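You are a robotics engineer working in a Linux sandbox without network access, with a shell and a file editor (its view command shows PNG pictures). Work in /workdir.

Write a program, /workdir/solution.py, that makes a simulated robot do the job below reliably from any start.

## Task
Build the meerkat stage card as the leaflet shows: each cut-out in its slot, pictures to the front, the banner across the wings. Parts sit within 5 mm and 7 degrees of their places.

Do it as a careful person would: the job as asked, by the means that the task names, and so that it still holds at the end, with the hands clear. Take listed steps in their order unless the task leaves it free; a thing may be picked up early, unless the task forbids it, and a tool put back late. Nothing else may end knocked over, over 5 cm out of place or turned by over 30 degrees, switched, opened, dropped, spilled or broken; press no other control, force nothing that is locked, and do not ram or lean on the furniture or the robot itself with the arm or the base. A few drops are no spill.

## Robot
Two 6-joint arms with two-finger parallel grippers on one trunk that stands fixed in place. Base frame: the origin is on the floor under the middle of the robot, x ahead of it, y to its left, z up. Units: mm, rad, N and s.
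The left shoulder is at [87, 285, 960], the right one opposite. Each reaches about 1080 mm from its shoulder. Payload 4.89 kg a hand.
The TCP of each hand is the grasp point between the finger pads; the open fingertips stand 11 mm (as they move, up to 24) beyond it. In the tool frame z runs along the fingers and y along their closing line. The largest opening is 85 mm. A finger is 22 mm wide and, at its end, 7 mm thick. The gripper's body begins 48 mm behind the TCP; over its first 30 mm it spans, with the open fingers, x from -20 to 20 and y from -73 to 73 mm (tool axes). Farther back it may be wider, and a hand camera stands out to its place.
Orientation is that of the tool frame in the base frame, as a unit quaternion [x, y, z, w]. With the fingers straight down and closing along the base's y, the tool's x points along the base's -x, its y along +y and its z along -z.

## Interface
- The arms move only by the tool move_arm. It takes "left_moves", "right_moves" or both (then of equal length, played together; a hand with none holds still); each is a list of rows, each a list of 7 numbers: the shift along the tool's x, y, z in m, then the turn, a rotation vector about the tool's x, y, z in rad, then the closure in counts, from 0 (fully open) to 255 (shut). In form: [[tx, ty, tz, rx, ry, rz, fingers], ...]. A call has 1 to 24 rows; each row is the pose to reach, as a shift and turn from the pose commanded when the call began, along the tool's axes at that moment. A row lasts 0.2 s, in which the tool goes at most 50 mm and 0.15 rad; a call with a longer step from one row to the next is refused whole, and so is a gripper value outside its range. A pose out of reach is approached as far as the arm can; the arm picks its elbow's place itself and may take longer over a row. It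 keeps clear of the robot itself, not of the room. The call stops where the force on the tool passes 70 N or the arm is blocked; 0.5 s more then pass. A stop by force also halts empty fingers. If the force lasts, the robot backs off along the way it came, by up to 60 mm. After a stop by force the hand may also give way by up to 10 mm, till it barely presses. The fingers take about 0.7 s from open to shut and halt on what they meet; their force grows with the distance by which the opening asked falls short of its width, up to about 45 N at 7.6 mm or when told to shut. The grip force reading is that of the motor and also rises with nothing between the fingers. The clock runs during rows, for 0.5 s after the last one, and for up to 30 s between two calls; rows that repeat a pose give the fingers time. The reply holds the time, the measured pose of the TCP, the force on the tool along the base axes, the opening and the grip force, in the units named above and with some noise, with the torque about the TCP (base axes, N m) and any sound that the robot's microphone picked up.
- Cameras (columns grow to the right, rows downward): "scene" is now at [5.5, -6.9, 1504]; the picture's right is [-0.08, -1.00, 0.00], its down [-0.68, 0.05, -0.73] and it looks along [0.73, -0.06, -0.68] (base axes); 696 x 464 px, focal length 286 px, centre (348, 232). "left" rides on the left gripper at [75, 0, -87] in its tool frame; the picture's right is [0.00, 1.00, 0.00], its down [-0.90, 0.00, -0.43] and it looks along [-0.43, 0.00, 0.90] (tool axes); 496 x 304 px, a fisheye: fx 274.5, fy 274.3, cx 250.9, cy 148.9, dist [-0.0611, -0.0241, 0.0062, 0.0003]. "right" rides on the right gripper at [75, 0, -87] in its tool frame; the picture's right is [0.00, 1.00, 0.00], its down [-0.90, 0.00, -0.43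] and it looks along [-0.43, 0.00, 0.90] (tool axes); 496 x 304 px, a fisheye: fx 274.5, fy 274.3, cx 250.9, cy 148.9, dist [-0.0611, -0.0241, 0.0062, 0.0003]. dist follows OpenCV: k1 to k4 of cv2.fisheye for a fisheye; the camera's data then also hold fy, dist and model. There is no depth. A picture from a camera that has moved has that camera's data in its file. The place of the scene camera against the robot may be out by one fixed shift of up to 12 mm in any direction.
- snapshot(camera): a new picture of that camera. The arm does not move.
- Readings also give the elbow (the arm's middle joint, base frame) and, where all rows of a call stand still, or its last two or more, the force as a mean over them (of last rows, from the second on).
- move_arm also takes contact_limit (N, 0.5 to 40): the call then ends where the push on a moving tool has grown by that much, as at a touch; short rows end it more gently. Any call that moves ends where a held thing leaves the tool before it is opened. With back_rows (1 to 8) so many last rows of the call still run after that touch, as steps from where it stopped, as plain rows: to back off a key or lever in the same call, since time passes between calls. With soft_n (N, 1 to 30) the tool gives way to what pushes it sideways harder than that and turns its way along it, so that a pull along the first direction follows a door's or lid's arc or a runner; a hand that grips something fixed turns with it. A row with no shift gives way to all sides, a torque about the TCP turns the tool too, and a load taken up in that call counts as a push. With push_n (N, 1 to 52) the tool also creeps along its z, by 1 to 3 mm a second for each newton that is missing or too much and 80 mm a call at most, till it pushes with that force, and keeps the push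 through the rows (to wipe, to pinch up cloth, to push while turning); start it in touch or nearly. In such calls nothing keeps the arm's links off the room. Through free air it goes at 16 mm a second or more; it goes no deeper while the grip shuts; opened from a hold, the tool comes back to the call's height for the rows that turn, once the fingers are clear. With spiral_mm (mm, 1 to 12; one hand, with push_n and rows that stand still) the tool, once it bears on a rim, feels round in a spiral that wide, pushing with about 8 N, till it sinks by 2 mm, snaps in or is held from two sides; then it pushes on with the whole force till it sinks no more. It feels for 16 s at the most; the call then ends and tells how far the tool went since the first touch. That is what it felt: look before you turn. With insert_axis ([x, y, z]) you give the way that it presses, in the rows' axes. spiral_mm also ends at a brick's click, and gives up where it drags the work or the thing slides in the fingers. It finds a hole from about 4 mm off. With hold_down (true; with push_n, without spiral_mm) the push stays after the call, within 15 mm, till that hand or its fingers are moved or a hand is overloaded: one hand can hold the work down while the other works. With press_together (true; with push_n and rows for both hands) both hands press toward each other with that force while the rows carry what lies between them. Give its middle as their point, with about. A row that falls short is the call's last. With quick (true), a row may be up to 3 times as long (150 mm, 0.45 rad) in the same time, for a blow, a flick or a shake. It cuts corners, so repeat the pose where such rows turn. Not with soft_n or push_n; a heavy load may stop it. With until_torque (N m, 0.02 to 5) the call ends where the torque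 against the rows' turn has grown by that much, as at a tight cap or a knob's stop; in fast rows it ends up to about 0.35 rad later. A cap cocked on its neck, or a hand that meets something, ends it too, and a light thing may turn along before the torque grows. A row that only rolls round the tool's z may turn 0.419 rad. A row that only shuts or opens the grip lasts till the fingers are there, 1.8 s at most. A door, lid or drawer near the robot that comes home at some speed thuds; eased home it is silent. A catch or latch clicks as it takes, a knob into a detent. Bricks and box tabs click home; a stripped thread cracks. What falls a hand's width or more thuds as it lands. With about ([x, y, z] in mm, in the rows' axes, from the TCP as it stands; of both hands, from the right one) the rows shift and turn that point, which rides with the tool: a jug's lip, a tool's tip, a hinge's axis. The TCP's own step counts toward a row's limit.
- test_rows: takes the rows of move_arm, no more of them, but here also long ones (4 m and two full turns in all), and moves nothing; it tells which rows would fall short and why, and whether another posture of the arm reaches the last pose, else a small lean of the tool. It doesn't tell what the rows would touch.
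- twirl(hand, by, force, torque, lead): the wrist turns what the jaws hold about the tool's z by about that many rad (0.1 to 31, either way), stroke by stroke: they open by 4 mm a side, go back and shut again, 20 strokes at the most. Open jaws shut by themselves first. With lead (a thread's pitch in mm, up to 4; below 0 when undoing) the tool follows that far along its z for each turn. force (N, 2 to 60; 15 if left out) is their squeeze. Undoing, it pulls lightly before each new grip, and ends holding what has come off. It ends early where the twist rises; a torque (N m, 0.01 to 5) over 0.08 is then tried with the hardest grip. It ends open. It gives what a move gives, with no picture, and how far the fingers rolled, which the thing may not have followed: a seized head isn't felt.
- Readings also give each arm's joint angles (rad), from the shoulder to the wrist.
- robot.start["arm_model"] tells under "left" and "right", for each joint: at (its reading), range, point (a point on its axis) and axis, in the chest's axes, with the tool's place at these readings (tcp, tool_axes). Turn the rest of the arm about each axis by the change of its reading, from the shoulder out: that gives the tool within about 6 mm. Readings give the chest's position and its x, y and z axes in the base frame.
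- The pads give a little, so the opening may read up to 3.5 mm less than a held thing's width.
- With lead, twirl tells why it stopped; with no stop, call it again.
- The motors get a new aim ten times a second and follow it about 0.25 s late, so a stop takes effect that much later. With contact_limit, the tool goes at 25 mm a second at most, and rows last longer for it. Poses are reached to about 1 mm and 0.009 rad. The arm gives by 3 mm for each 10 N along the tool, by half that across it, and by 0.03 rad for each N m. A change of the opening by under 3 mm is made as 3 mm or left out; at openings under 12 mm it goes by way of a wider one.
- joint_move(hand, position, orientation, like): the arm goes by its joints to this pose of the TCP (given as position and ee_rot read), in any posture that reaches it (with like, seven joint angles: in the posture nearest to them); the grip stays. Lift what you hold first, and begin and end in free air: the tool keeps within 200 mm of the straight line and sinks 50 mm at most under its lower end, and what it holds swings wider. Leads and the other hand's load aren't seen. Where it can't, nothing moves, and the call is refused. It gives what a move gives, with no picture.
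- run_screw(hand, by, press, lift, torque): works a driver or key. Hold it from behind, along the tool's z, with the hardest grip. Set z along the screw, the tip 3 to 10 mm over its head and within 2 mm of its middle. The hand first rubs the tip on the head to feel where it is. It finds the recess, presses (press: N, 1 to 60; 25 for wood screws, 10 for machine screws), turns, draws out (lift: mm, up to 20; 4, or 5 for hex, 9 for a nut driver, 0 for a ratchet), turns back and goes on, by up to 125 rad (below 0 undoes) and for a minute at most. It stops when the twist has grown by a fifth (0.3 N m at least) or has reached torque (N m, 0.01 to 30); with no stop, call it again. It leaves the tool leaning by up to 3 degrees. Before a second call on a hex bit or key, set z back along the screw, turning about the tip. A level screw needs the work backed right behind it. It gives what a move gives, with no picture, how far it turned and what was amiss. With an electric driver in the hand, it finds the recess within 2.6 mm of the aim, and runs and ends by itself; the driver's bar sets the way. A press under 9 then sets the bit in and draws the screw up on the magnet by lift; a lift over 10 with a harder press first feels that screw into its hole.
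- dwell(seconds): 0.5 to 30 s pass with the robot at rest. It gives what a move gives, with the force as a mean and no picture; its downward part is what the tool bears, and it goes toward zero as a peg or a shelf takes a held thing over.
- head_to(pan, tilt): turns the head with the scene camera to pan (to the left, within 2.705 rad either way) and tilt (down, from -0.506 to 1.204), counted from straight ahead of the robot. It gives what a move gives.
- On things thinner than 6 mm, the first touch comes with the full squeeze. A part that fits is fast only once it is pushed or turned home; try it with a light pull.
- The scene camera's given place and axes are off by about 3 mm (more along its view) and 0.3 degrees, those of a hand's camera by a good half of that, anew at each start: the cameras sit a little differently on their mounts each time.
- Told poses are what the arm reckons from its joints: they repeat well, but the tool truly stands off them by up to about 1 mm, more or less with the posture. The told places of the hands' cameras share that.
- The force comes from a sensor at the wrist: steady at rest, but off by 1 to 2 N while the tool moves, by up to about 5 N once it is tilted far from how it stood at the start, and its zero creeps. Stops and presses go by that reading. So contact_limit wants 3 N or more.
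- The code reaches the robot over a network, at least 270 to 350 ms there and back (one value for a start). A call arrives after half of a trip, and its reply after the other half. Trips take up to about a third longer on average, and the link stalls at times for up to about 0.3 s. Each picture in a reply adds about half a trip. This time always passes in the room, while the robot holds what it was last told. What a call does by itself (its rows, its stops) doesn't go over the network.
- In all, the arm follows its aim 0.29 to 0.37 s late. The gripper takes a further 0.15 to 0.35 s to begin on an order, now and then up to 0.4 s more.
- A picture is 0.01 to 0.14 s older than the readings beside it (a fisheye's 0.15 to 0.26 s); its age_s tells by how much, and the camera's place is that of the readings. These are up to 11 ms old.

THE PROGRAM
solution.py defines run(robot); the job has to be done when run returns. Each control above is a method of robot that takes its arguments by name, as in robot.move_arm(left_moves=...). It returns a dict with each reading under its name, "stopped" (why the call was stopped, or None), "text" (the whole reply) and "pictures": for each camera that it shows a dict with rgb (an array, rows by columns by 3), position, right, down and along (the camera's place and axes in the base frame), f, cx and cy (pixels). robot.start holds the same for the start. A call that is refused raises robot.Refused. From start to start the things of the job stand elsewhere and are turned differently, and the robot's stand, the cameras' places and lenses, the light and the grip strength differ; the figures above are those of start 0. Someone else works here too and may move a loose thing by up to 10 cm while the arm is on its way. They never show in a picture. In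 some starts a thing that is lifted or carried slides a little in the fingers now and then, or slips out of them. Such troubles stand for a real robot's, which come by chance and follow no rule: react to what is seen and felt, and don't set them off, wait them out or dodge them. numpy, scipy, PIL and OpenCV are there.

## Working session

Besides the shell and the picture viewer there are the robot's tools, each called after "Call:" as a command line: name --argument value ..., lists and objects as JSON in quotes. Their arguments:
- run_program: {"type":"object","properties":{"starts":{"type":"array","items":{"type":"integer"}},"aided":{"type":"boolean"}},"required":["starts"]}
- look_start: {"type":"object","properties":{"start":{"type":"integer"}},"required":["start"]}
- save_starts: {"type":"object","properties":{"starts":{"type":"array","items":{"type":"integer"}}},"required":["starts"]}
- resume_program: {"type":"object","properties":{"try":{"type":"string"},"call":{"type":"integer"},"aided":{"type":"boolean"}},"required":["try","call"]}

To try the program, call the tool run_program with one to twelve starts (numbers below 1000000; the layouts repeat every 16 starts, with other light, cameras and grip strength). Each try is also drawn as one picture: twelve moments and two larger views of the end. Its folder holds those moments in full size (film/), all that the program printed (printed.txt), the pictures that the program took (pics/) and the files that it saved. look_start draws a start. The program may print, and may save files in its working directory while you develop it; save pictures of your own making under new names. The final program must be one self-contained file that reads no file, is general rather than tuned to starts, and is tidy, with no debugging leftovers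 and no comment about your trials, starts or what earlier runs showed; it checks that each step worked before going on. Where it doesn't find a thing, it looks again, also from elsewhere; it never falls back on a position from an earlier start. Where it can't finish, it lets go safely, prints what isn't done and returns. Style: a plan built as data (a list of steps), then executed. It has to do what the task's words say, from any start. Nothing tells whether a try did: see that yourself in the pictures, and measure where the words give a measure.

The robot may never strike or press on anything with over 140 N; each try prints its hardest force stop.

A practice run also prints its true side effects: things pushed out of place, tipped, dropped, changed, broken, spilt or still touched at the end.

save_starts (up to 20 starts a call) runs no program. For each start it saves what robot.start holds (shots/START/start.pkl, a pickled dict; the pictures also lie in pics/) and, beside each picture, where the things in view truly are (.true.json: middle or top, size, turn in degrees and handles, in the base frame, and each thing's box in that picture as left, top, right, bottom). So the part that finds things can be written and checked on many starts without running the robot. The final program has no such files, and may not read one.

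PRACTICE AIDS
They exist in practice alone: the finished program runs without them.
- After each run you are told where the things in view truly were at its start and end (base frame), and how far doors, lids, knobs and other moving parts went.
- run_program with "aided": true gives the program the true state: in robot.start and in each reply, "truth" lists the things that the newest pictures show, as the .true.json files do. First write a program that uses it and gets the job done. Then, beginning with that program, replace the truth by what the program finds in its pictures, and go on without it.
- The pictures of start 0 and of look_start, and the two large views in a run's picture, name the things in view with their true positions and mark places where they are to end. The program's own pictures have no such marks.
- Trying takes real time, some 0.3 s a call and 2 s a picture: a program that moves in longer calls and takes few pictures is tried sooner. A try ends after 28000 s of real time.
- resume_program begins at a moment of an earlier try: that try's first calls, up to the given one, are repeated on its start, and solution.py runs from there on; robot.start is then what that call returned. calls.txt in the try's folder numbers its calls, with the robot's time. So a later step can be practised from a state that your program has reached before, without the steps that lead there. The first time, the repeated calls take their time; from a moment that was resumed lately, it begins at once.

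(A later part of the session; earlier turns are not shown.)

```bash
cd /workdir && ls && ls dev src && wc -l src/*.py && cat src/a_kit.py
```

```text
dev
pics
runs
shots
solution.py
src
start0
dev:
build.py
cal0.pkl
cal1.py
cam.py
drops.pkl
dry.py
ed.py
found0.pkl
found1.pkl
fs.py
ld.py
lib0.py
lib1.py
mk.py
plan0.py
res.py
shapes0.py
snap.py
src_bak1
t1.py
t10.py
t2.py
t3.py
t4.py
t5.py
t6.py
t7.py
t8.py
t9.py
trace.py
x_drop.py
x_guard.py

src:
a_kit.py
b_card.py
c_view.py
d_arm.py
e_stage.py
f_job.py
g_plan.py
z_dev.py
  187 src/a_kit.py
  291 src/b_card.py
  311 src/c_view.py
  130 src/d_arm.py
  231 src/e_stage.py
  415 src/f_job.py
   53 src/g_plan.py
   58 src/z_dev.py
 1676 total
"""Builds the meerkat stage card.

The plinth, the racks and the cut-outs are found by matching their outlines in
the pictures.  A plan of steps in the leaflet's order is then made and carried
out.  One hand carries a cut-out and sees it edge-on over its slot, the other
looks at its face; the last fraction of a millimetre is found by feel.

Units are mm, rad and N.  Poses are 4 x 4 matrices.  A flat thing's own frame
has u to the right, v up its face and n out of its face; a cut-out's origin is
in the middle of its shoulders, the plinth's and a rack's in the middle of the top.
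"""
from contextlib import suppress
from dataclasses import dataclass, field
from functools import cached_property, partial
from itertools import islice, product

import cv2
import numpy as np
from scipy.ndimage import gaussian_filter1d
from scipy.spatial.transform import Rotation


# ------------------------------------------------------------------ the kit

def mirrored(half):
    return [(-u, v) for u, v in half] + [(u, v) for u, v in half[::-1] if u]


@dataclass
class Shape:
    tab: float              # width of the tab
    tint: tuple             # log(red / green), log(blue / green), against the plinth's top
    figure: list            # outline of the coloured figure, clockwise
    margin: float = 0.0     # white card around the figure
    plain: bool = False     # its cut edges have about the colour of its face
    two_faced: bool = False  # its back looks like its face


THICKNESS = 3.0
TAB_DEPTH = 14.0
WING_NOTCH = 16.0
SHAPES = {
    "sky": Shape(90, (-0.30, 0.36), mirrored([(95, 0), (95, 106), (93, 110), (89, 112)])),
    "sun": Shape(16, (0.13, -0.78), mirrored([
        (13, 0), (13, 7), (6, 7), (6, 52), (13, 55), (19, 61), (22.3, 68.5), (23, 75), (21.5, 82),
        (17, 89.5), (11, 94), (4, 96.7)])),
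    "high dune": Shape(44, (0.34, -0.43), [
        (-45, 0), (-45, 40), (-40, 45), (-32, 49.5), (-22, 52), (-12, 50.5), (-2, 46), (10, 39),
        (22, 30), (34, 22.5), (45, 17.5), (45, 0)]),
    "low dune": Shape(38, (0.30, 0.08), [
        (-45, 0), (-45, 15.5), (-30, 21.5), (-15, 30), (0, 37), (10, 40), (22, 41.3), (34, 39),
        (45, 33), (45, 0)]),
    "tree": Shape(22, (-0.40, -0.33), [
        (-2, -1), (-1.5, 15), (-2, 30), (-5, 42), (-10, 54), (-16, 62), (-31, 62.3), (-33.5, 64.5),
        (-32, 69), (-22, 76), (-10, 80.5), (2, 81.7), (14, 80), (25, 74.5), (32, 68), (33.5, 64.5),
        (31, 62.3), (17, 62), (10, 52), (5, 40), (3, 30), (3.5, 15), (2, -1)], 2.5),
    "termite mound": Shape(26, (0.61, -0.08), [
        (-20.5, 0), (-21.3, 13), (-19, 20), (-12, 27.5), (-8.5, 33), (-7.7, 40), (-7.5, 52),
        (-5, 57.5), (0, 60), (3, 58.5), (4, 54), (4, 42), (6, 39.8), (12, 41), (14.5, 40),
        (15.5, 34), (14.5, 12), (15.5, 7.5), (21, 7), (21, 0)]),
    "trotting meerkat": Shape(30, (0.18, -0.19), [
        (-11.5, 3), (-8, 7), (-7.5, 12), (-11, 18), (-18, 22), (-20.5, 25.5), (-19, 27.5),
        (-10, 29.7), (-5, 28), (-3, 24), (8, 25), (13, 24), (16.5, 29), (17.5, 38), (15.5, 46.5),
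        (17.5, 48.5), (20.3, 44), (20.3, 32), (19, 24), (16.5, 18), (17.5, 4), (11, 3), (12, 8),
        (9, 12.5), (-2, 12.5), (-4, 7), (-8, 3)], 2.5),
    "standing meerkat": Shape(24, (0.18, -0.19), [
        (-19, 3), (-19, 8), (-16.5, 16), (-14, 26), (-13, 38), (-10, 50), (-6, 58), (-6, 64),
        (-7.5, 69), (-5, 73.5), (0, 75), (7, 72), (12, 71.5), (13, 68.5), (10, 65.5), (5, 63.5),
        (6, 55), (11, 49), (13.5, 43), (11, 40.5), (8, 42), (7, 30), (3.5, 23), (9, 19), (16, 15),
        (18.7, 9), (17, 3.5), (12, 2), (0, 3.7), (-14, 2.3)], 2.5),
    "meerkat pup": Shape(19, (0.18, -0.19), [
        (-14.3, 3), (-13, 8), (-8.5, 12.5), (-7.5, 20), (-6, 28), (-11, 34), (-10.5, 37), (-3, 37),
        (3, 35), (5.3, 30.5), (4.5, 26), (6.5, 13), (12, 8), (14, 3.5), (12, 2.5), (0, 3.3)], 2.5),
    "grass": Shape(28, (-0.17, -0.30), mirrored([
        (21, 0), (21, 7), (18, 13.5), (13.5, 18.5), (7, 20), (0, 22)])),
    "boulder": Shape(20, (-0.02, 0.13), mirrored([
        (18.5, 0), (18.2, 7), (15.5, 13), (11, 18), (5.5, 21), (0, 21.7)]), plain=True),
    "aloe": Shape(14, (-0.49, 0.10), mirrored([
        (15, 0), (15, 10), (18, 13), (18, 16.5), (15, 19), (11.5, 20), (12, 26), (9, 28), (4, 28),
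        (2.5, 32), (0, 33)])),
    "wing": Shape(30, (0.22, 0.71), mirrored([
        (21, 0), (16, 104), (12, 120), (5, 120), (2, 116), (2, 104)]), plain=True, two_faced=True),
    "banner": Shape(0, (-0.02, 0.11), mirrored([
        (105.5, -14), (107.5, -9), (107.5, 0), (112.5, 0), (112.5, -9), (114.5, -14), (124, -14),
        (124, 24)]), plain=True),
}

# The leaflet, in its order: the shape, its place on the plinth (u, v, height) and its turn.
LEAFLET = [
    ("sky", (0, 78, 0), 0), ("sun", (48, 50, 0), 0),
    ("high dune", (-48, 22, 0), 0), ("low dune", (48, 22, 0), 0),
    ("termite mound", (68, -6, 0), 0), ("tree", (-58, -6, 0), 0),
    ("trotting meerkat", (-56, -34, 0), 0), ("meerkat pup", (46, -34, 0), 0),
    ("standing meerkat", (0, -34, 0), 0),
    ("boulder", (-24, -64, 0), 0), ("aloe", (22, -64, 0), 0),
    ("grass", (-70, -64, 0), 0), ("grass", (70, -64, 0), 0),
    ("wing", (-110, -64, 0), np.pi / 2), ("wing", (110, -64, 0), -np.pi / 2),
    ("banner", (0, -64, 104), 0),
]
PLINTH_SIZE = (250, 190)
SLOT_BORDER = 3.0           # the printed frame of a slot stands out this far at its ends
RACK_SIZES = [(232, 272), (272, 165)]
BOARD_HEIGHT = 18.0
BACKDROP = (400, 300, 135)  # the leaflet: at most this wide and high, at least this far behind the plinth
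RACK_TINT = (0.10, -0.12)
PLINTH_TINT = (0.09, -0.21)
BACK_TINT = (-0.01, 0.07)    # of bare card


# ----------------------------------------------------------------- geometry

UP = np.array([0.0, 0.0, 1.0])
NOTHING = np.zeros((0, 3))


def unit(vectors):
    return vectors / np.linalg.norm(vectors, axis=-1, keepdims=True)


def turn(vector):
    return Rotation.from_rotvec(vector).as_matrix()


def turn_of(matrix):
    return Rotation.from_matrix(matrix[:3, :3]).as_rotvec()


def pose(position=(0, 0, 0), axes=np.eye(3)):
    result = np.eye(4)
    result[:3, :3], result[:3, 3] = axes, position
    return result


def shift(u=0.0, v=0.0, n=0.0, angle=0.0):
    """A shift along a frame's axes with a turn about the third."""
    return pose((u, v, n), turn((0, 0, angle)))


def small_move(x):
    """Three shifts in mm and three turns in mrad, as a pose."""
    return pose(x[:3], turn(np.asarray(x[3:6]) / 1000))


TURNED_OVER = pose(axes=turn((0, np.pi, 0)))


def inverse(frame):
    return pose(-frame[:3, :3].T @ frame[:3, 3], frame[:3, :3].T)


def apply(frame, points):
    return np.asarray(points, float) @ frame[:3, :3].T + frame[:3, 3]


def lifted(frame, height):
    return pose(height * UP) @ frame


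def upright(u, v, height=0.0, angle=0.0):
    """A card standing on a level top, in the frame of that top."""
    return shift(u, v, height, angle) @ pose(axes=turn((np.pi / 2, 0, 0)))


def flat(points, n=0.0):
    return np.column_stack([points, np.broadcast_to(n, len(points))])


def rectangle(width, height, u=0.0, v=0.0):
    return [(u + a * width / 2, v + b * height / 2) for a, b in ((-1, -1), (-1, 1), (1, 1), (1, -1))]


def lattice(width, height):
    return flat(list(product(*[np.linspace(-a / 2, a / 2, round(a / 5)) for a in (width, height)])))


def edge_points(polygon, spacing, closed=True, inset=0.0):
    """Points along a clockwise outline, with their outward normals."""
    corners = np.array(polygon, float)
    points, normals = [], []
    for a, b in list(zip(corners, np.roll(corners, -1, 0)))[:None if closed else -1]:
        length = np.linalg.norm(b - a)
        along = (b - a) / length
        count = max(1, round((length - 2 * inset) / spacing))
        for k in range(count):
            points.append(a + along * (inset + (length - 2 * inset) * (k + 0.5) / count))
            normals.append((-along[1], along[0]))
    return np.array(points), np.array(normals)
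```

```bash
cd /workdir && cat src/b_card.py
```

```text
# ----------------------------------------------------------------- patterns

@dataclass
class Pattern:
    """What a flat thing looks like, in its own frame."""
    points: np.ndarray      # on its edges
    normals: np.ndarray     # outward, at these points
    inner: np.ndarray       # points that have its tint
    tint: tuple
    front: float = 0.0      # how far its face lies before its origin
    rim: np.ndarray = False  # the points where a cut edge in view adds to the outline
    dark: np.ndarray = False  # the points that lie on a dark line instead of an edge

    def seen_from(self, eye):
        """The edges in space; where a cut edge shows, the outline is that of the far face."""
        far = self.rim & (((eye[:2] - self.points) * self.normals).sum(1) > 0)
        return flat(self.points, np.where(far, -1, 1) * np.sign(eye[2]) * self.front)


def board_pattern(size, tint, slots=()):
    """A board's outline, with the middle lines of its slots and the ends of their printed frames."""
    edges, lines = [edge_points(rectangle(*size), 6, inset=2)], []
    for length, place in slots:
        def stroke(*ends):
            return edge_points(apply(place, flat(ends))[:, :2], 3, closed=False, inset=2)

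        end = length / 2 + SLOT_BORDER
        edges += [stroke((-end, -5), (-end, 5)), stroke((end, 5), (end, -5))]
        lines.append(stroke((-length / 2, 0), (length / 2, 0)))
    points, normals = map(np.vstack, zip(*edges, *lines))
    inner, _ = edge_points(rectangle(size[0] - 14, size[1] - 14), 20)
    return Pattern(points, normals, inner, tint, dark=np.arange(len(points)) >= sum(len(p) for p, _ in edges))


def plinth_pattern(empty):
    """The plinth with these entries of the leaflet still to be filled."""
    return board_pattern(PLINTH_SIZE, (0, 0), [(SHAPES[name].tab, shift(*place, angle))
                                               for name, place, angle in empty if SHAPES[name].tab])


BARE_PLINTH = board_pattern(PLINTH_SIZE, (0, 0))
PLINTH = plinth_pattern(LEAFLET)
RACKS = [board_pattern(size, RACK_TINT) for size in RACK_SIZES]


class Card:
    """What follows from a cut-out's shape: its area, its patterns and its grips."""
    CORNER = np.array([-130.0, -20.0])      # of the area's image, which has 2 pixels a mm

    def __init__(self, shape):
        self.shape = shape
        figure = np.array(shape.figure, float)
        self.area = coloured = self._filled(figure)
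        if shape.margin:
            foot = max(shape.tab / 2 + 4, np.abs(figure[figure[:, 1] < 10, 0]).max() + shape.margin)
            self.area = cv2.dilate(coloured, cv2.getStructuringElement(cv2.MORPH_ELLIPSE, (11, 11)))
            self.area[:40] = 0
            self.area |= self._filled(rectangle(2 * foot, 7, 0, 3.5))
        inner = self._cells(cv2.erode(coloured, np.ones((7, 7), np.uint8)), 2)
        inner = inner[inner[:, 1] > 3]
        inner = inner[::max(1, len(inner) // 40)]
        points, normals = edge_points(figure, max(1.5, cv2.arcLength(np.float32(figure), True) / 130))
        rim = np.full(len(points), shape.plain)

        def pattern(keep):
            return Pattern(points[keep], normals[keep], inner, shape.tint, THICKNESS / 2, rim[keep])

        self.standing = pattern(points[:, 1] > -0.1)
        if shape.tab:
            self.area = self.area | self._filled(rectangle(shape.tab, TAB_DEPTH, 0, -TAB_DEPTH / 2))
            corners = rectangle(shape.tab, TAB_DEPTH, 0, -TAB_DEPTH / 2)
            for k, spacing in ((0, 0.6), (2, 0.6), (3, 2.0)):
                side = edge_points([corners[k], corners[(k + 1) % 4]], spacing, closed=False, inset=2)
                points, normals = np.vstack([points, side[0]]), np.vstack([normals, side[1]])
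                rim = np.append(rim, np.ones(len(side[0]), bool))
        self.whole = pattern((np.abs(points[:, 1]) > 0.1) | (np.abs(points[:, 0]) > shape.tab / 2 + 1))
        self.cells = self._cells(self.area, 2)
        contour = cv2.findContours(self.area, cv2.RETR_EXTERNAL, cv2.CHAIN_APPROX_NONE)[0][0][:, 0]
        self.contour = contour / 2 + self.CORNER
        corners = cv2.approxPolyDP(np.float32(self.contour[::-1]), 0.6, True)[:, 0]
        points, normals = edge_points(corners, max(1.5, cv2.arcLength(corners, True) / 130))
        self.outline = Pattern(points, normals, inner, shape.tint if shape.two_faced else BACK_TINT,
                               THICKNESS / 2, True)
        self.cloud = flat(np.vstack([self._cells(self.area, 5), self.contour[::6]]))
        self.low, self.high = self.contour.min(0), self.contour.max(0)
        self.middle = np.append((self.low + self.high) / 2, 0)
        self.box = (self.middle[None], flat([(self.high - self.low) / 2], THICKNESS / 2))

    def _filled(self, polygon):
        image = np.zeros((300, 520), np.uint8)
        return cv2.fillPoly(image, [np.int32(np.round((np.array(polygon) - self.CORNER) * 2))], 1)

    def _cells(self, image, spacing):
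        rows, columns = np.nonzero(image[::2 * spacing, ::2 * spacing])
        return np.column_stack([columns, rows]) * spacing + self.CORNER

    def shows_face(self, camera, frame, margin=0.0):
        before = apply(inverse(frame), camera[:3, 3])[2]
        return (abs(before) if self.shape.two_faced else before) > margin

    def side_toward(self, camera, frame):
        return self.whole if self.shows_face(camera, frame) else self.outline

    def _face_grips(self, leans, areas, spacing, camera_sides):
        """Ways to take it by its faces: (merit, tool pose in the card's frame, width held)."""
        for lean in np.radians(leans):
            back, side = np.array([-np.sin(lean), np.cos(lean)]), np.array([np.cos(lean), np.sin(lean)])
            across, height = self.cells @ side, self.cells @ back
            for middle in np.arange(across.min() + 3, across.max() - 3, spacing * max(1, np.ptp(across) / 63)):
                strip = np.sort(height[np.abs(across - middle) <= PAD_WIDTH / 2])[::-1]
                for area in areas:
                    if len(strip) <= area // 4:
                        break
                    tip = strip[area // 4]
                    if strip[0] - tip > 30 or height[np.abs(across - middle) < 45].max() - tip > 70:
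                        break
                    tips = middle * side + tip * back
                    lever = abs((tips + 6 * back)[0])
                    merit = 2 * np.log(area / 300) - 1.5 * min(abs(lean), 1.25) - lever / 25
                    for camera_side in camera_sides(lean):
                        axes = tool_axes(np.append(camera_side * side, 0), np.append(-back, 0))
                        yield merit, pose(np.append(tips + tip_depth(THICKNESS) * back, 0), axes), THICKNESS

    def _edge_grips(self):
        """The same for two opposite edges, with the open fingertips poised just short of them."""
        for angle in np.radians(np.arange(0, 180, 10)):
            closing, side = np.array([np.cos(angle), np.sin(angle)]), np.array([-np.sin(angle), np.cos(angle)])
            span, across = self.contour @ closing, self.contour @ side
            for middle in np.arange(across.min(), across.max(), max(4, np.ptp(across) / 25)):
                pad, near = (np.abs(across - middle) <= PAD_WIDTH / 2 + margin for margin in (0, 3))
                low, high = span[pad].min(), span[pad].max()
                contacts = [across[pad & (np.abs(span - end) < 0.7)] for end in (low, high)]
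                overlap = min(map(max, contacts)) - max(map(min, contacts))
                if high - low > WIDE - PLAY - 4 or np.ptp(span[near]) > high - low + 1 or overlap < 0:
                    continue
                merit = min(overlap, 12) / 8 - abs(middle - self.cells.mean(0) @ side) / 40 - 4
                tips = np.append(middle * side + (low + high) / 2 * closing, 0)
                for face, camera_side, tilt in product((1, -1), (1, -1), (0, 0.5, -0.5)):
                    axes = tool_axes(np.append(camera_side * side, 0), face * UP) @ turn((0, tilt, 0))
                    poised = shift(n=-POISE - tip_depth(high - low + PLAY))
                    yield merit - abs(tilt), pose(tips, axes) @ poised, high - low

    @cached_property
    def grips(self):
        """For the card upright, the best first; a leaning hand has its camera on the upper side."""
        grips = self._face_grips(range(-70, 71, 10), (130, 200, 300, 450), 3,
                                 lambda lean: (1, -1) if abs(lean) < 0.3 else (np.sign(lean),))
        return sorted(grips, key=lambda entry: -entry[0])

    @cached_property
    def grips_all_round(self):
        return [*self._face_grips(range(-180, 180, 20), (130, 300), 6, lambda lean: (1, -1)), *self._edge_grips()]


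CARDS = {name: Card(shape) for name, shape in SHAPES.items()}


# ------------------------------------------------------- the hand and the arm

PLAY = 10.0                                 # the fingers open this much wider than what they go round
POISE = 3.5                                 # before a grip on edges, the tips wait this far from the card's middle
WIDE, NARROW, SHUT = 85.0, THICKNESS + PLAY, 0.0
PAD_WIDTH = 22.0
CAMERA = pose((75, 0, -87), turn((0, -np.radians(25.5), 0)) @ turn((0, 0, np.pi / 2)))
FINGERS_DOWN = np.diag([-1.0, 1.0, -1.0])


def tool_axes(x, z):
    return np.column_stack([x, np.cross(z, x), z])


def tip_depth(gap):
    """How far the fingertips stand beyond the TCP: they swing on links."""
    return np.sqrt(57.5 ** 2 - (gap / 2 - 5.5) ** 2) - 33.2


def hand_boxes(gap):
    """The hand as boxes in the tool frame: their middles and half sizes."""
    pad, tip = gap / 2, tip_depth(gap)
    swing = np.radians(39 - 46 * gap / WIDE)
    crank = np.array([30.6 + 31.7 * np.cos(swing), -83.5 + 31.7 * np.sin(swing)])
    knuckle, hinge = np.array([pad + 25.5, tip - 51]), np.array([pad + 7.5, tip - 44.5])
    half = [((0, pad + 3.7, tip - 4), (11, 3.7, 4)), ((0, pad + 6.3, tip - 24), (11, 6.3, 17))]
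    for a, b, width, thickness in ((hinge, knuckle, 13, 4.5), (knuckle, crank, 13, 4.5),
                                   (hinge, (13, -77), 19.5, 6), (crank, (30, -84), 14, 6)):
        half += [((0, *point), (width, thickness, 5)) for point in np.linspace(a, b, 5)]
    boxes = half + [((x, -y, z), size) for (x, y, z), size in half]
    boxes += [((0, 0, -80), (19, 43, 15)), ((0, 0, -122), (39, 43, 34)), ((0, 0, -230), (58, 58, 76)),
              ((-42, 0, -104), (15, 18, 20)), ((66, 0, -98), (30, 20, 22))]
    return tuple(np.array(column, float) for column in zip(*boxes))


def hand_cloud(tool, gap):
    """Points all over the hand, in the frame in which the tool pose is given."""
    points = []
    for middle, half in zip(*hand_boxes(gap)):
        count = np.ceil(2 * half / (6 if half.min() < 18 else 18)).astype(int) + 1
        grid = np.stack(np.meshgrid(*[np.linspace(-1, 1, n) for n in count]), -1).reshape(-1, 3)
        points.append(middle + half * grid[np.abs(grid).max(1) == 1])
    return apply(tool, np.vstack(points))


def clearance(frame, boxes, points, floor=-np.inf):
    """The least distance of boxes, given in a frame, from the points and from a level floor."""
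    middles, halves = boxes
    least = min(40, (apply(frame, middles)[:, 2] - halves @ np.abs(frame[2, :3])).min() - floor)
    local = apply(inverse(frame), points)
    local = local[((local > (middles - halves).min(0) - least) & (local < (middles + halves).max(0) + least)).all(1)]
    if not len(local):
        return least
    squares = sum(np.maximum(np.abs(local[:, k, None] - middles[:, k]) - halves[:, k], 0) ** 2 for k in range(3))
    return min(least, np.sqrt(squares.min()))


def attitude(tool):
    """A tool's lean from straight down (a level rotation vector) and its roll."""
    axis = np.cross(UP, -tool[:3, 2])
    lean = axis / np.sinc(np.arccos(np.clip(-tool[2, 2], -1, 1)) / np.pi)
    rest = turn(-lean) @ tool[:3, :3] @ FINGERS_DOWN
    return np.array([lean[0], lean[1], np.arctan2(rest[1, 0], rest[0, 0])])


def line(start, goal, stride):
    """Tool poses from start (left out) to goal; the roll never passes half a turn."""
    a, b = attitude(start), attitude(goal)
    way = goal[:3, 3] - start[:3, 3]
    count = int(np.ceil(max(np.linalg.norm(way) / stride,
                            (np.linalg.norm((b - a)[:2]) + abs(b[2] - a[2])) / 0.13, 1)))
    poses = []
    for share in np.arange(1, count + 1) / count:
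        x, y, roll = a + share * (b - a)
        poses.append(pose(start[:3, 3] + share * way, turn((x, y, 0)) @ turn((0, 0, roll)) @ FINGERS_DOWN))
    return poses


def looking_at(target, heading, elevation, distance):
    """The tool pose from which the hand's camera looks at a point."""
    along = turn((0, 0, np.radians(heading))) @ turn((0, np.radians(elevation), 0))
    camera = pose(target - distance * along[:, 0], along[:, [1, 2, 0]])
    return camera @ inverse(CAMERA)


class Linkage:
    """Where an arm's joints are for a tool pose, by the arm's model."""

    def __init__(self, start, side):
        model = start["arm_model"][side]
        point, across = np.array(model["point"]), np.array(model["axis"][1])
        fingers = np.array(model["tool_axes"][2])
        wrist = point[6] + fingers * ((point[5] - point[6]) @ fingers)
        self.base = point[0] + start["chest position"]
        self.offset = (wrist - point[0]) @ across
        self.upper, self.fore = (np.linalg.norm(np.cross(point[b] - point[a], across)) for a, b in ((1, 3), (3, 4)))
        self.inset = (wrist - point[4]) @ across
        self.knuckle = np.linalg.norm(wrist - point[5])
        self.hand = np.linalg.norm(model["tcp"] - wrist)

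    def _wrist(self, tool):
        """The wrist's two crossings of axes, from the shoulder, and the elbow's axis; None near a singularity."""
        wrist = tool[:3, 3] - self.hand * tool[:3, 2] - self.base
        if np.hypot(*wrist[:2]) < 1.5 * abs(self.offset) or abs(attitude(tool)[2]) > np.radians(130):
            return None
        heading = np.arctan2(wrist[1], wrist[0]) - np.arcsin(self.offset / np.hypot(*wrist[:2]))
        across = np.array([-np.sin(heading), np.cos(heading), 0.0])
        knuckle = np.cross(tool[:3, 2], across)
        if np.linalg.norm(knuckle) < 0.3:
            return None
        return wrist, wrist - self.knuckle * knuckle / np.linalg.norm(knuckle), across

    def reach(self, tool):
        """How far the pose lies within the arm's reach."""
        if self._wrist(tool) is None:
            return -np.inf
        _, knuckle, across = self._wrist(tool)
        return self.upper + self.fore - np.linalg.norm(knuckle - self.offset * across)

    def spine(self, tool):
        """Points along the middles of the links and the joints' housings, from the hand's root to the elbow."""
        if self._wrist(tool) is None:
            return apply(tool, [(0, 0, -self.hand)])
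        wrist, knuckle, across = self._wrist(tool)
        end = knuckle - self.offset * across
        span = np.linalg.norm(end)
        rise = np.arccos(np.clip((span ** 2 + self.upper ** 2 - self.fore ** 2) / (2 * span * self.upper), -1, 1))
        elbow = turn(-rise * across) @ end * self.upper / span + (self.offset - self.inset) * across
        cuff = knuckle - self.inset * across
        links = [(wrist + 100 * tool[:3, 2], wrist - 40 * tool[:3, 2]), (wrist, 1.5 * knuckle - 0.5 * wrist),
                 (knuckle, 1.3 * cuff - 0.3 * knuckle), (cuff, elbow)]
        return self.base + np.vstack([np.linspace(a, b, 10) for a, b in links])
```

```bash
cd /workdir && cat src/c_view.py
```

```text
# ------------------------------------------------------------------- vision

def tint_of(colours):
    return np.log((colours[..., ::2] + 8) / (colours[..., 1:2] + 8))


class View:
    """A picture, the place of its camera and the things that may block the sight."""

    def __init__(self, picture, mount=np.eye(4), white=(0, 0), blockers=NOTHING):
        axes = np.column_stack([picture[name] for name in ("right", "down", "along")])
        self.frame = pose(picture["position"], Rotation.from_matrix(axes).as_matrix()) @ mount
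        self.focal = np.array([picture["f"], picture.get("fy", picture["f"])])
        self.centre = np.array([picture["cx"], picture["cy"]])
        self.fisheye = picture.get("dist")
        self.image = np.float32(picture["rgb"])
        self.white, self.blockers = np.array(white), blockers

    def project(self, points):
        """The pixels of points that are given in the camera's frame."""
        side = np.hypot(points[..., 0], points[..., 1]) + 1e-9
        angle = np.minimum(np.arctan2(side, points[..., 2]), 1.3)
        if self.fisheye is None:
            radius = np.tan(angle)
        else:
            radius = angle * np.polyval([*self.fisheye[::-1], 1], angle ** 2)
        return points[..., :2] * (radius / side)[..., None] * self.focal + self.centre

    def pixels(self, points):
        return self.project(apply(inverse(self.frame), points))

    def shows(self, pixels, border=2):
        size = np.array(self.image.shape[1::-1]) - 1
        inside = ((pixels > border) & (pixels < size - border)).all(-1)
        if self.fisheye is not None:
            inside &= np.linalg.norm(pixels - self.centre, axis=-1) < 0.49 * size[0] - border
        return inside

    def colours(self, pixels):
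        return cv2.remap(self.image, np.float32(pixels), None, cv2.INTER_CUBIC).clip(0, None)

    def free_range(self, known):
        """For each pixel, how far the sight reaches before it meets one of the known points."""
        ranges = np.float32(5000 * self.shows(np.dstack(np.indices(self.image.shape[:2])[::-1])))
        points = np.vstack([known, self.blockers])
        spots = zip(np.linalg.norm(points - self.frame[:3, 3], axis=1), np.int32(np.round(self.pixels(points))).tolist())
        for span, pixel in sorted(spots, reverse=True):
            cv2.circle(ranges, pixel, round(min(3.5 * self.focal[0] / span, 30)), span, -1)
        return ranges


def edges_in(colours):
    """Squared, a slope tells an edge's direction whichever side is the brighter."""
    slope = cv2.Sobel(colours, -1, 1, 0) + 1j * cv2.Sobel(colours, -1, 0, 1)
    return (slope ** 2).sum(2) / ((np.abs(slope) ** 2).sum(2) + 60 ** 2)


def likeness(tints, tint):
    return np.exp(-((tints - np.float32(tint)) ** 2).sum(-1) / (2 * 0.2 ** 2))


def hidden(eye, points, blockers):
    """Which points have a blocker in the line of sight."""
    distance = np.linalg.norm(points - eye, axis=1)
    others = np.float32(blockers - eye)
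    along = others @ np.float32((points - eye) / distance[:, None]).T
    aside = (others ** 2).sum(1)[:, None] - along ** 2
    return ((aside < 4.5 ** 2) & (along > 25) & (along < distance - 1)).any(0)


@dataclass
class Match:
    frame: np.ndarray
    score: float


class Sweep:
    """Pictures drawn onto parallel planes of a frame, to slide patterns over them."""

    def __init__(self, views, frame, low, high, spacing, depths=(0.0,)):
        self.frame, self.low, self.spacing, self.depths = frame, np.array(low), spacing, depths
        grid = np.stack(np.meshgrid(*[np.arange(a, b, spacing) for a, b in zip(low, high)]), -1)
        self.edges = np.zeros((len(depths), *grid.shape[:2]), np.complex64)
        self.tints = np.zeros((*self.edges.shape, 2), np.float32)
        for k, depth in enumerate(depths):
            points = apply(frame, np.dstack([grid, np.full(grid.shape[:2], depth)]))
            count = np.full(grid.shape[:2], 1e-6, np.float32)
            for view in views:
                pixels = view.pixels(points)
                shown, colours = view.shows(pixels), view.colours(pixels)
                self.edges[k] += shown * edges_in(colours)
                self.tints[k] += shown[..., None] * (tint_of(colours) - view.white)
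                count += shown
            self.edges[k] /= np.maximum(count, 0.6 * len(views))
            self.tints[k] /= count[..., None]

    def forget(self, pattern, frame):
        """Wipes out a thing that has been found, so that its like can be found too."""
        u, _, depth = apply(inverse(self.frame), frame[:3, 3])
        columns = self.low[0] + self.spacing * np.arange(self.edges.shape[2])
        near = np.ix_(np.abs(self.depths - depth) < 14, np.arange(self.edges.shape[1]),
                      np.abs(columns - u) < np.abs(pattern.points[:, 0]).max() + 3)
        self.edges[near], self.tints[near] = 0, np.inf

    def best(self, pattern, angles=(0.0,), rows=None, tint_weight=0.5):
        """The best place of the pattern; rows bounds its v."""
        alike = likeness(self.tints, pattern.tint)
        best = Match(self.frame, -np.inf)
        for angle in angles:
            spin = np.exp(1j * angle)
            cells = [np.round((group @ (1, 1j)) * spin / self.spacing) for group in (pattern.points, pattern.inner)]
            cells = [np.column_stack([group.real, group.imag]).astype(int) for group in cells]
            first = -np.vstack(cells).min(0)
            last = self.edges.shape[:0:-1] - np.vstack(cells).max(0)
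            if rows is not None:
                bounds = np.round((np.array(rows) - self.low[1]) / self.spacing).astype(int)
                first[1], last[1] = max(first[1], bounds[0]), min(last[1], bounds[1] + 1)
            if (last <= first).any():
                continue

            def under(volume, cell):
                return volume[:, first[1] + cell[1]:last[1] + cell[1], first[0] + cell[0]:last[0] + cell[0]]

            ways = np.complex64(np.conj((pattern.normals @ (1, 1j)) * spin) ** 2)
            score = sum((under(self.edges, cell) * way).real for cell, way in zip(cells[0], ways)) / len(ways)
            if tint_weight:
                score += tint_weight * (sum(under(alike, cell) for cell in cells[1]) / len(cells[1]) - 0.5)
            k, row, column = np.unravel_index(score.argmax(), score.shape)
            if score.max() > best.score:
                u, v = self.low + (first + (column, row)) * self.spacing
                best = Match(self.frame @ shift(u, v, self.depths[k] - pattern.front, angle), score.max())
        return best


def search_near(views, pattern, frame, window, angles, spacing=1.5, depths=(0.0,), tint_weight=0.5):
    """Slides and turns a pattern in its plane, by up to window from a guessed frame."""
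    spun = np.concatenate([(pattern.points @ (1, 1j)) * np.exp(1j * angle) for angle in angles])
    low = np.array([spun.real.min(), spun.imag.min()]) - window
    high = np.array([spun.real.max(), spun.imag.max()]) + window
    sweep = Sweep(views, frame, low, high, spacing, np.add(depths, pattern.front))
    return sweep.best(pattern, angles, tint_weight=tint_weight)


class Space:
    """The unexplained edges and tints of several views, gathered in a box, to find a card in any pose."""
    CELLS = 1200000
    TRIES = 200000

    def __init__(self, views, card, low, high, known, solid, ground):
        """known: points whose edges are explained; solid: points that only block the sight."""
        self.card, self.low = card, low
        self.spacing = max(2.0, np.cbrt(np.prod(high - low) / self.CELLS))
        self.eyes = np.array([view.frame[:3, 3] for view in views])
        axes = [np.arange(a, b, self.spacing, np.float32) for a, b in zip(low, high)]
        grid = np.stack(np.meshgrid(*axes, indexing="ij"), -1)
        self.size, self.points = grid.shape[:3], grid.reshape(-1, 3)
        self.heights = self.points[:, 2] - ground(self.points)
        self.edges = np.zeros((len(self.points), 3, 3), np.float32)     # d @ edges @ d: support for a tangent d
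        self.tints = np.zeros((len(self.points), len(views), 2), np.float32)    # likeness to the back, the face
        seen = sum(self._gather(k, view, known, solid) for k, view in enumerate(views))
        self.edges /= np.float32(0.6 * seen + 0.4 * len(views))[:, None, None]
        self.edges[self.heights < -2] = -0.4 * np.eye(3)

    def _gather(self, k, view, known, solid):
        """Adds a view, and tells how much it counts at each point."""
        pixels = np.float32(view.pixels(self.points)).reshape(self.size[0], -1, 2)
        rays = self.points - self.eyes[k]
        to_known, to_solid = (cv2.remap(view.free_range(points), pixels, None, cv2.INTER_NEAREST).ravel()
                              - np.linalg.norm(rays, axis=1) for points in (known, solid))
        weight = (to_solid > 0) * (0.6 * (to_known > 2) + 0.4 * (to_known > 1000))
        edges, tints = edges_in(view.image), tint_of(view.image) - view.white
        maps = [edges.real, edges.imag, likeness(tints, self.card.outline.tint), likeness(tints, self.card.whole.tint)]
        values = cv2.remap(cv2.GaussianBlur(np.float32(np.dstack(maps)), None, 1.0), pixels, None, cv2.INTER_LINEAR)
        values = values.reshape(-1, 4) * weight[:, None]
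        self.tints[:, k], edges = values[:, 2:], values[:, 0] - 1j * values[:, 1]
        active = np.abs(edges) > 0.03
        right = unit(np.cross(view.frame[:3, 1], rays[active]))
        across = np.complex64((right + 1j * np.cross(unit(rays[active]), right)) * np.sqrt(edges[active, None]))
        self.edges[active] -= (across[:, :, None] * across[:, None]).real
        return weight

    def _cells(self, points, turns, places):
        cells = np.rint((points @ turns.transpose(0, 2, 1) + (places - self.low)[:, None]) / self.spacing)
        return np.ravel_multi_index(np.moveaxis(cells.astype(int), -1, 0), self.size, mode="clip")

    def support(self, turns, places, thinning=1):
        """How well each of these frames of the card agrees with the views, and with resting on something."""
        outline = self.card.outline
        points, normals = flat(outline.points[::thinning]), flat(outline.normals[::thinning])
        tangents = np.float32(np.cross(UP, normals) @ turns.transpose(0, 2, 1))
        cells = self._cells(points, turns, places)
        edges = np.einsum("npi,npij,npj->n", tangents, self.edges[cells], tangents) / len(points)
        inner, around = (self.tints[self._cells(group, turns, places)].mean(1)
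                         for group in (flat(outline.inner[::thinning]), (points + 6 * normals)[::3]))
        facing = np.einsum("nvi,ni->nv", unit(self.eyes - places[:, None]), turns[:, :, 2])
        tints = np.where(facing > 0, *(inner - 0.8 * around).transpose(2, 0, 1)[::-1])
        return edges + 0.4 * (np.abs(facing) * tints).mean(1) - 0.008 * (self.heights[cells].min(1) - 3).clip(0, 10)

    def support_of(self, frame):
        return self.support(frame[None, :3, :3], frame[None, :3, 3])[0]

    def guesses(self):
        """Lays the card against strong edges at random, and shakes the best tries into place."""
        random = np.random.default_rng(0)
        points, normals = flat(self.card.outline.points), flat(self.card.outline.normals)
        tangents, middle = np.cross(UP, normals), points.mean(0)
        radius = np.linalg.norm(points - middle, axis=1).mean()
        promise = (self.edges ** 2).sum((1, 2)) * (self.heights > -2) * self.tints.max(2).mean(1)
        strong = np.argsort(-promise)[:20000]
        strengths, directions = np.linalg.eigh(self.edges[strong])
        weights = np.float64(strengths[:, 2].clip(1e-3)) ** 3
        seeds = random.choice(len(strong), self.TRIES, p=weights / weights.sum())
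        own = random.choice(len(points), self.TRIES)
        along = directions[seeds, :, 2] * random.choice((-1, 1), (self.TRIES, 1))
        face = random.normal(size=along.shape) * np.where(random.random((self.TRIES, 1)) < 0.25, (0.01, 0.01, 1), 1)
        face = unit(np.cross(along, np.cross(along, face)))
        turns = (along[:, :, None] * tangents[own, None] + face[:, :, None] * UP
                 + np.cross(along, face)[:, :, None] * normals[own, None])
        places = self.points[strong[seeds]] - np.einsum("nij,nj->ni", turns, points[own])
        scores = np.hstack([self.support(*batch, 4) for batch in zip(np.split(turns, 40), np.split(places, 40))])
        for count, size in zip(np.geomspace(2000, 24, 60).astype(int), np.geomspace(3, 0.4, 60)):
            order = np.argsort(-scores)[:4000]
            kinds = np.hstack([(places + turns @ middle) / 12, 1.5 * turns[:, :, 1], 1.5 * turns[:, :, 2]])
            best = order[np.sort(np.unique(np.round(kinds[order]), axis=0, return_index=True)[1])[:count]].repeat(8)
            own = random.choice(len(points), len(best))
            shape = (2, len(best), 1)       # now and then it rolls round one of its edges, or slides along it
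            bold = random.normal(0, 0.4 * radius, shape) * (random.random(shape) < 0.25) * tangents[own]
            spin, slide = (random.normal(0, 0.7 * size, bold.shape) + bold) * (np.arange(len(best)) % 8 > 0)[:, None]
            pivots = places[best] + np.einsum("nij,nj->ni", turns[best], points[own] + slide)
            turns = turns[best] @ turn(spin / radius)
            places = pivots - np.einsum("nij,nj->ni", turns, points[own])
            scores = self.support(turns, places, 2)
            best = scores.reshape(-1, 8).argmax(1) + np.arange(0, len(scores), 8)
            turns, places, scores = turns[best], places[best], scores[best]
        frames = [pose(place, axes) @ flip for place, axes in zip(places, turns) for flip in (np.eye(4), TURNED_OVER)]
        return sorted(frames, key=self.support_of, reverse=True)


def degrees(limit, step):
    return np.radians(np.arange(-limit, limit + step / 2, step))


class Marks:
    """Where a view has the edges of a pattern, looked for within some pixels of a guess."""

    def __init__(self, view, camera, pattern, frame, reach, blockers):
        self.view = view
        points = pattern.seen_from(apply(inverse(frame), camera[:3, 3]))
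        local = inverse(camera) @ frame
        pixels = view.project(apply(local, points))
        shown = view.shows(pixels, reach + 3)
        shown[shown] = ~hidden(camera[:3, 3], apply(frame, points[shown]), np.vstack([view.blockers, blockers]))
        self.points, self.normals, pixels = points[shown], flat(pattern.normals[shown]), pixels[shown]
        along = view.project(apply(local, self.points + np.cross(UP, self.normals))) - pixels
        self.across = along[:, ::-1] * (1, -1) / np.linalg.norm(along, axis=1, keepdims=True)
        self.pixels, self.found = pixels, np.zeros(len(pixels), bool)
        if len(pixels):
            steps = np.arange(-reach - 2, reach + 2.01, 0.5)
            profile = view.colours(pixels[:, None] + steps[:, None] * self.across[:, None])
            slope = np.linalg.norm(gaussian_filter1d(profile, 1.2, axis=1, order=1, mode="nearest"), axis=2)
            valley = gaussian_filter1d(profile.sum(2), 3, axis=1, order=2, mode="nearest")
            slope = np.where(np.broadcast_to(pattern.dark, shown.shape)[shown, None], valley, slope)
            before, here, after = slope[:, 3:-5], slope[:, 4:-4], slope[:, 5:-3]
            peaks = here * (here >= before) * (here > after) * np.exp(-0.5 * (steps[4:-4] / reach) ** 2)
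            at = np.arange(len(pixels)), peaks.argmax(1)
            self.found = peaks[at] > 2
            fraction = (before[at] - after[at]) / np.minimum(before[at] - 2 * here[at] + after[at], -1e-6)
            self.pixels = pixels + (steps[4:-4][at[1]] + 0.25 * fraction.clip(-1, 1))[:, None] * self.across

    def misfit(self, local, growth):
        pixels = self.view.project(apply(local, self.points + growth * self.normals))
        return ((pixels - self.pixels) * self.across).sum(1)[self.found]


def fit(views, pattern, frame, spread, reaches=(4, 2.5, 1.5), mount_spread=np.zeros(6), blockers=NOTHING):
    """Draws a pattern onto the edges in the views.

    spread tells how far the frame may be off (mm and mrad), mount_spread the
    same of the camera.  Returns the match, scored by the share of the edges in
    sight that agree with it, and the camera's correction.
    """
    scale = np.concatenate([spread, mount_spread, [0.4]])
    free = np.flatnonzero(scale)
    x = np.zeros(13)

    def misfit(x):
        thing, mount = frame @ small_move(x[:6]), small_move(x[6:12])
        return np.concatenate([m.misfit(inverse(m.view.frame @ mount) @ thing, x[12]) for m in marks])

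    for reach in reaches:
        marks = [Marks(view, view.frame @ small_move(x[6:12]), pattern, frame @ small_move(x[:6]), reach, blockers)
                 for view in views]
        errors = misfit(x)
        slopes = np.column_stack([misfit(x + 0.01 * step) - errors for step in np.diag(scale)[free]]) / 0.01
        for _ in range(4):
            weighted = slopes.T / (1 + (3 * errors / reach) ** 2)
            x[free] -= scale[free] * np.linalg.solve(weighted @ slopes + np.eye(len(free)),
                                                     weighted @ errors + x[free] / scale[free])
            errors = misfit(x)
    in_sight = np.vstack([m.normals[:, :2] for m in marks]) ** 2
    agreeing = in_sight[np.concatenate([m.found for m in marks])][np.abs(errors) < 1]
    overall = len(agreeing) / max(len(in_sight), 0.12 * len(pattern.points))
    each_way = (agreeing.sum(0) + 5 * overall) / (in_sight.sum(0) + 5)
    return Match(frame @ small_move(x[:6]), min(overall, *each_way)), small_move(x[6:12])


def levelled(frame, height=None):
    """A board's frame laid level."""
    return shift(*frame[:2, 3], frame[2, 3] if height is None else height, np.arctan2(frame[1, 0], frame[0, 0]))
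```

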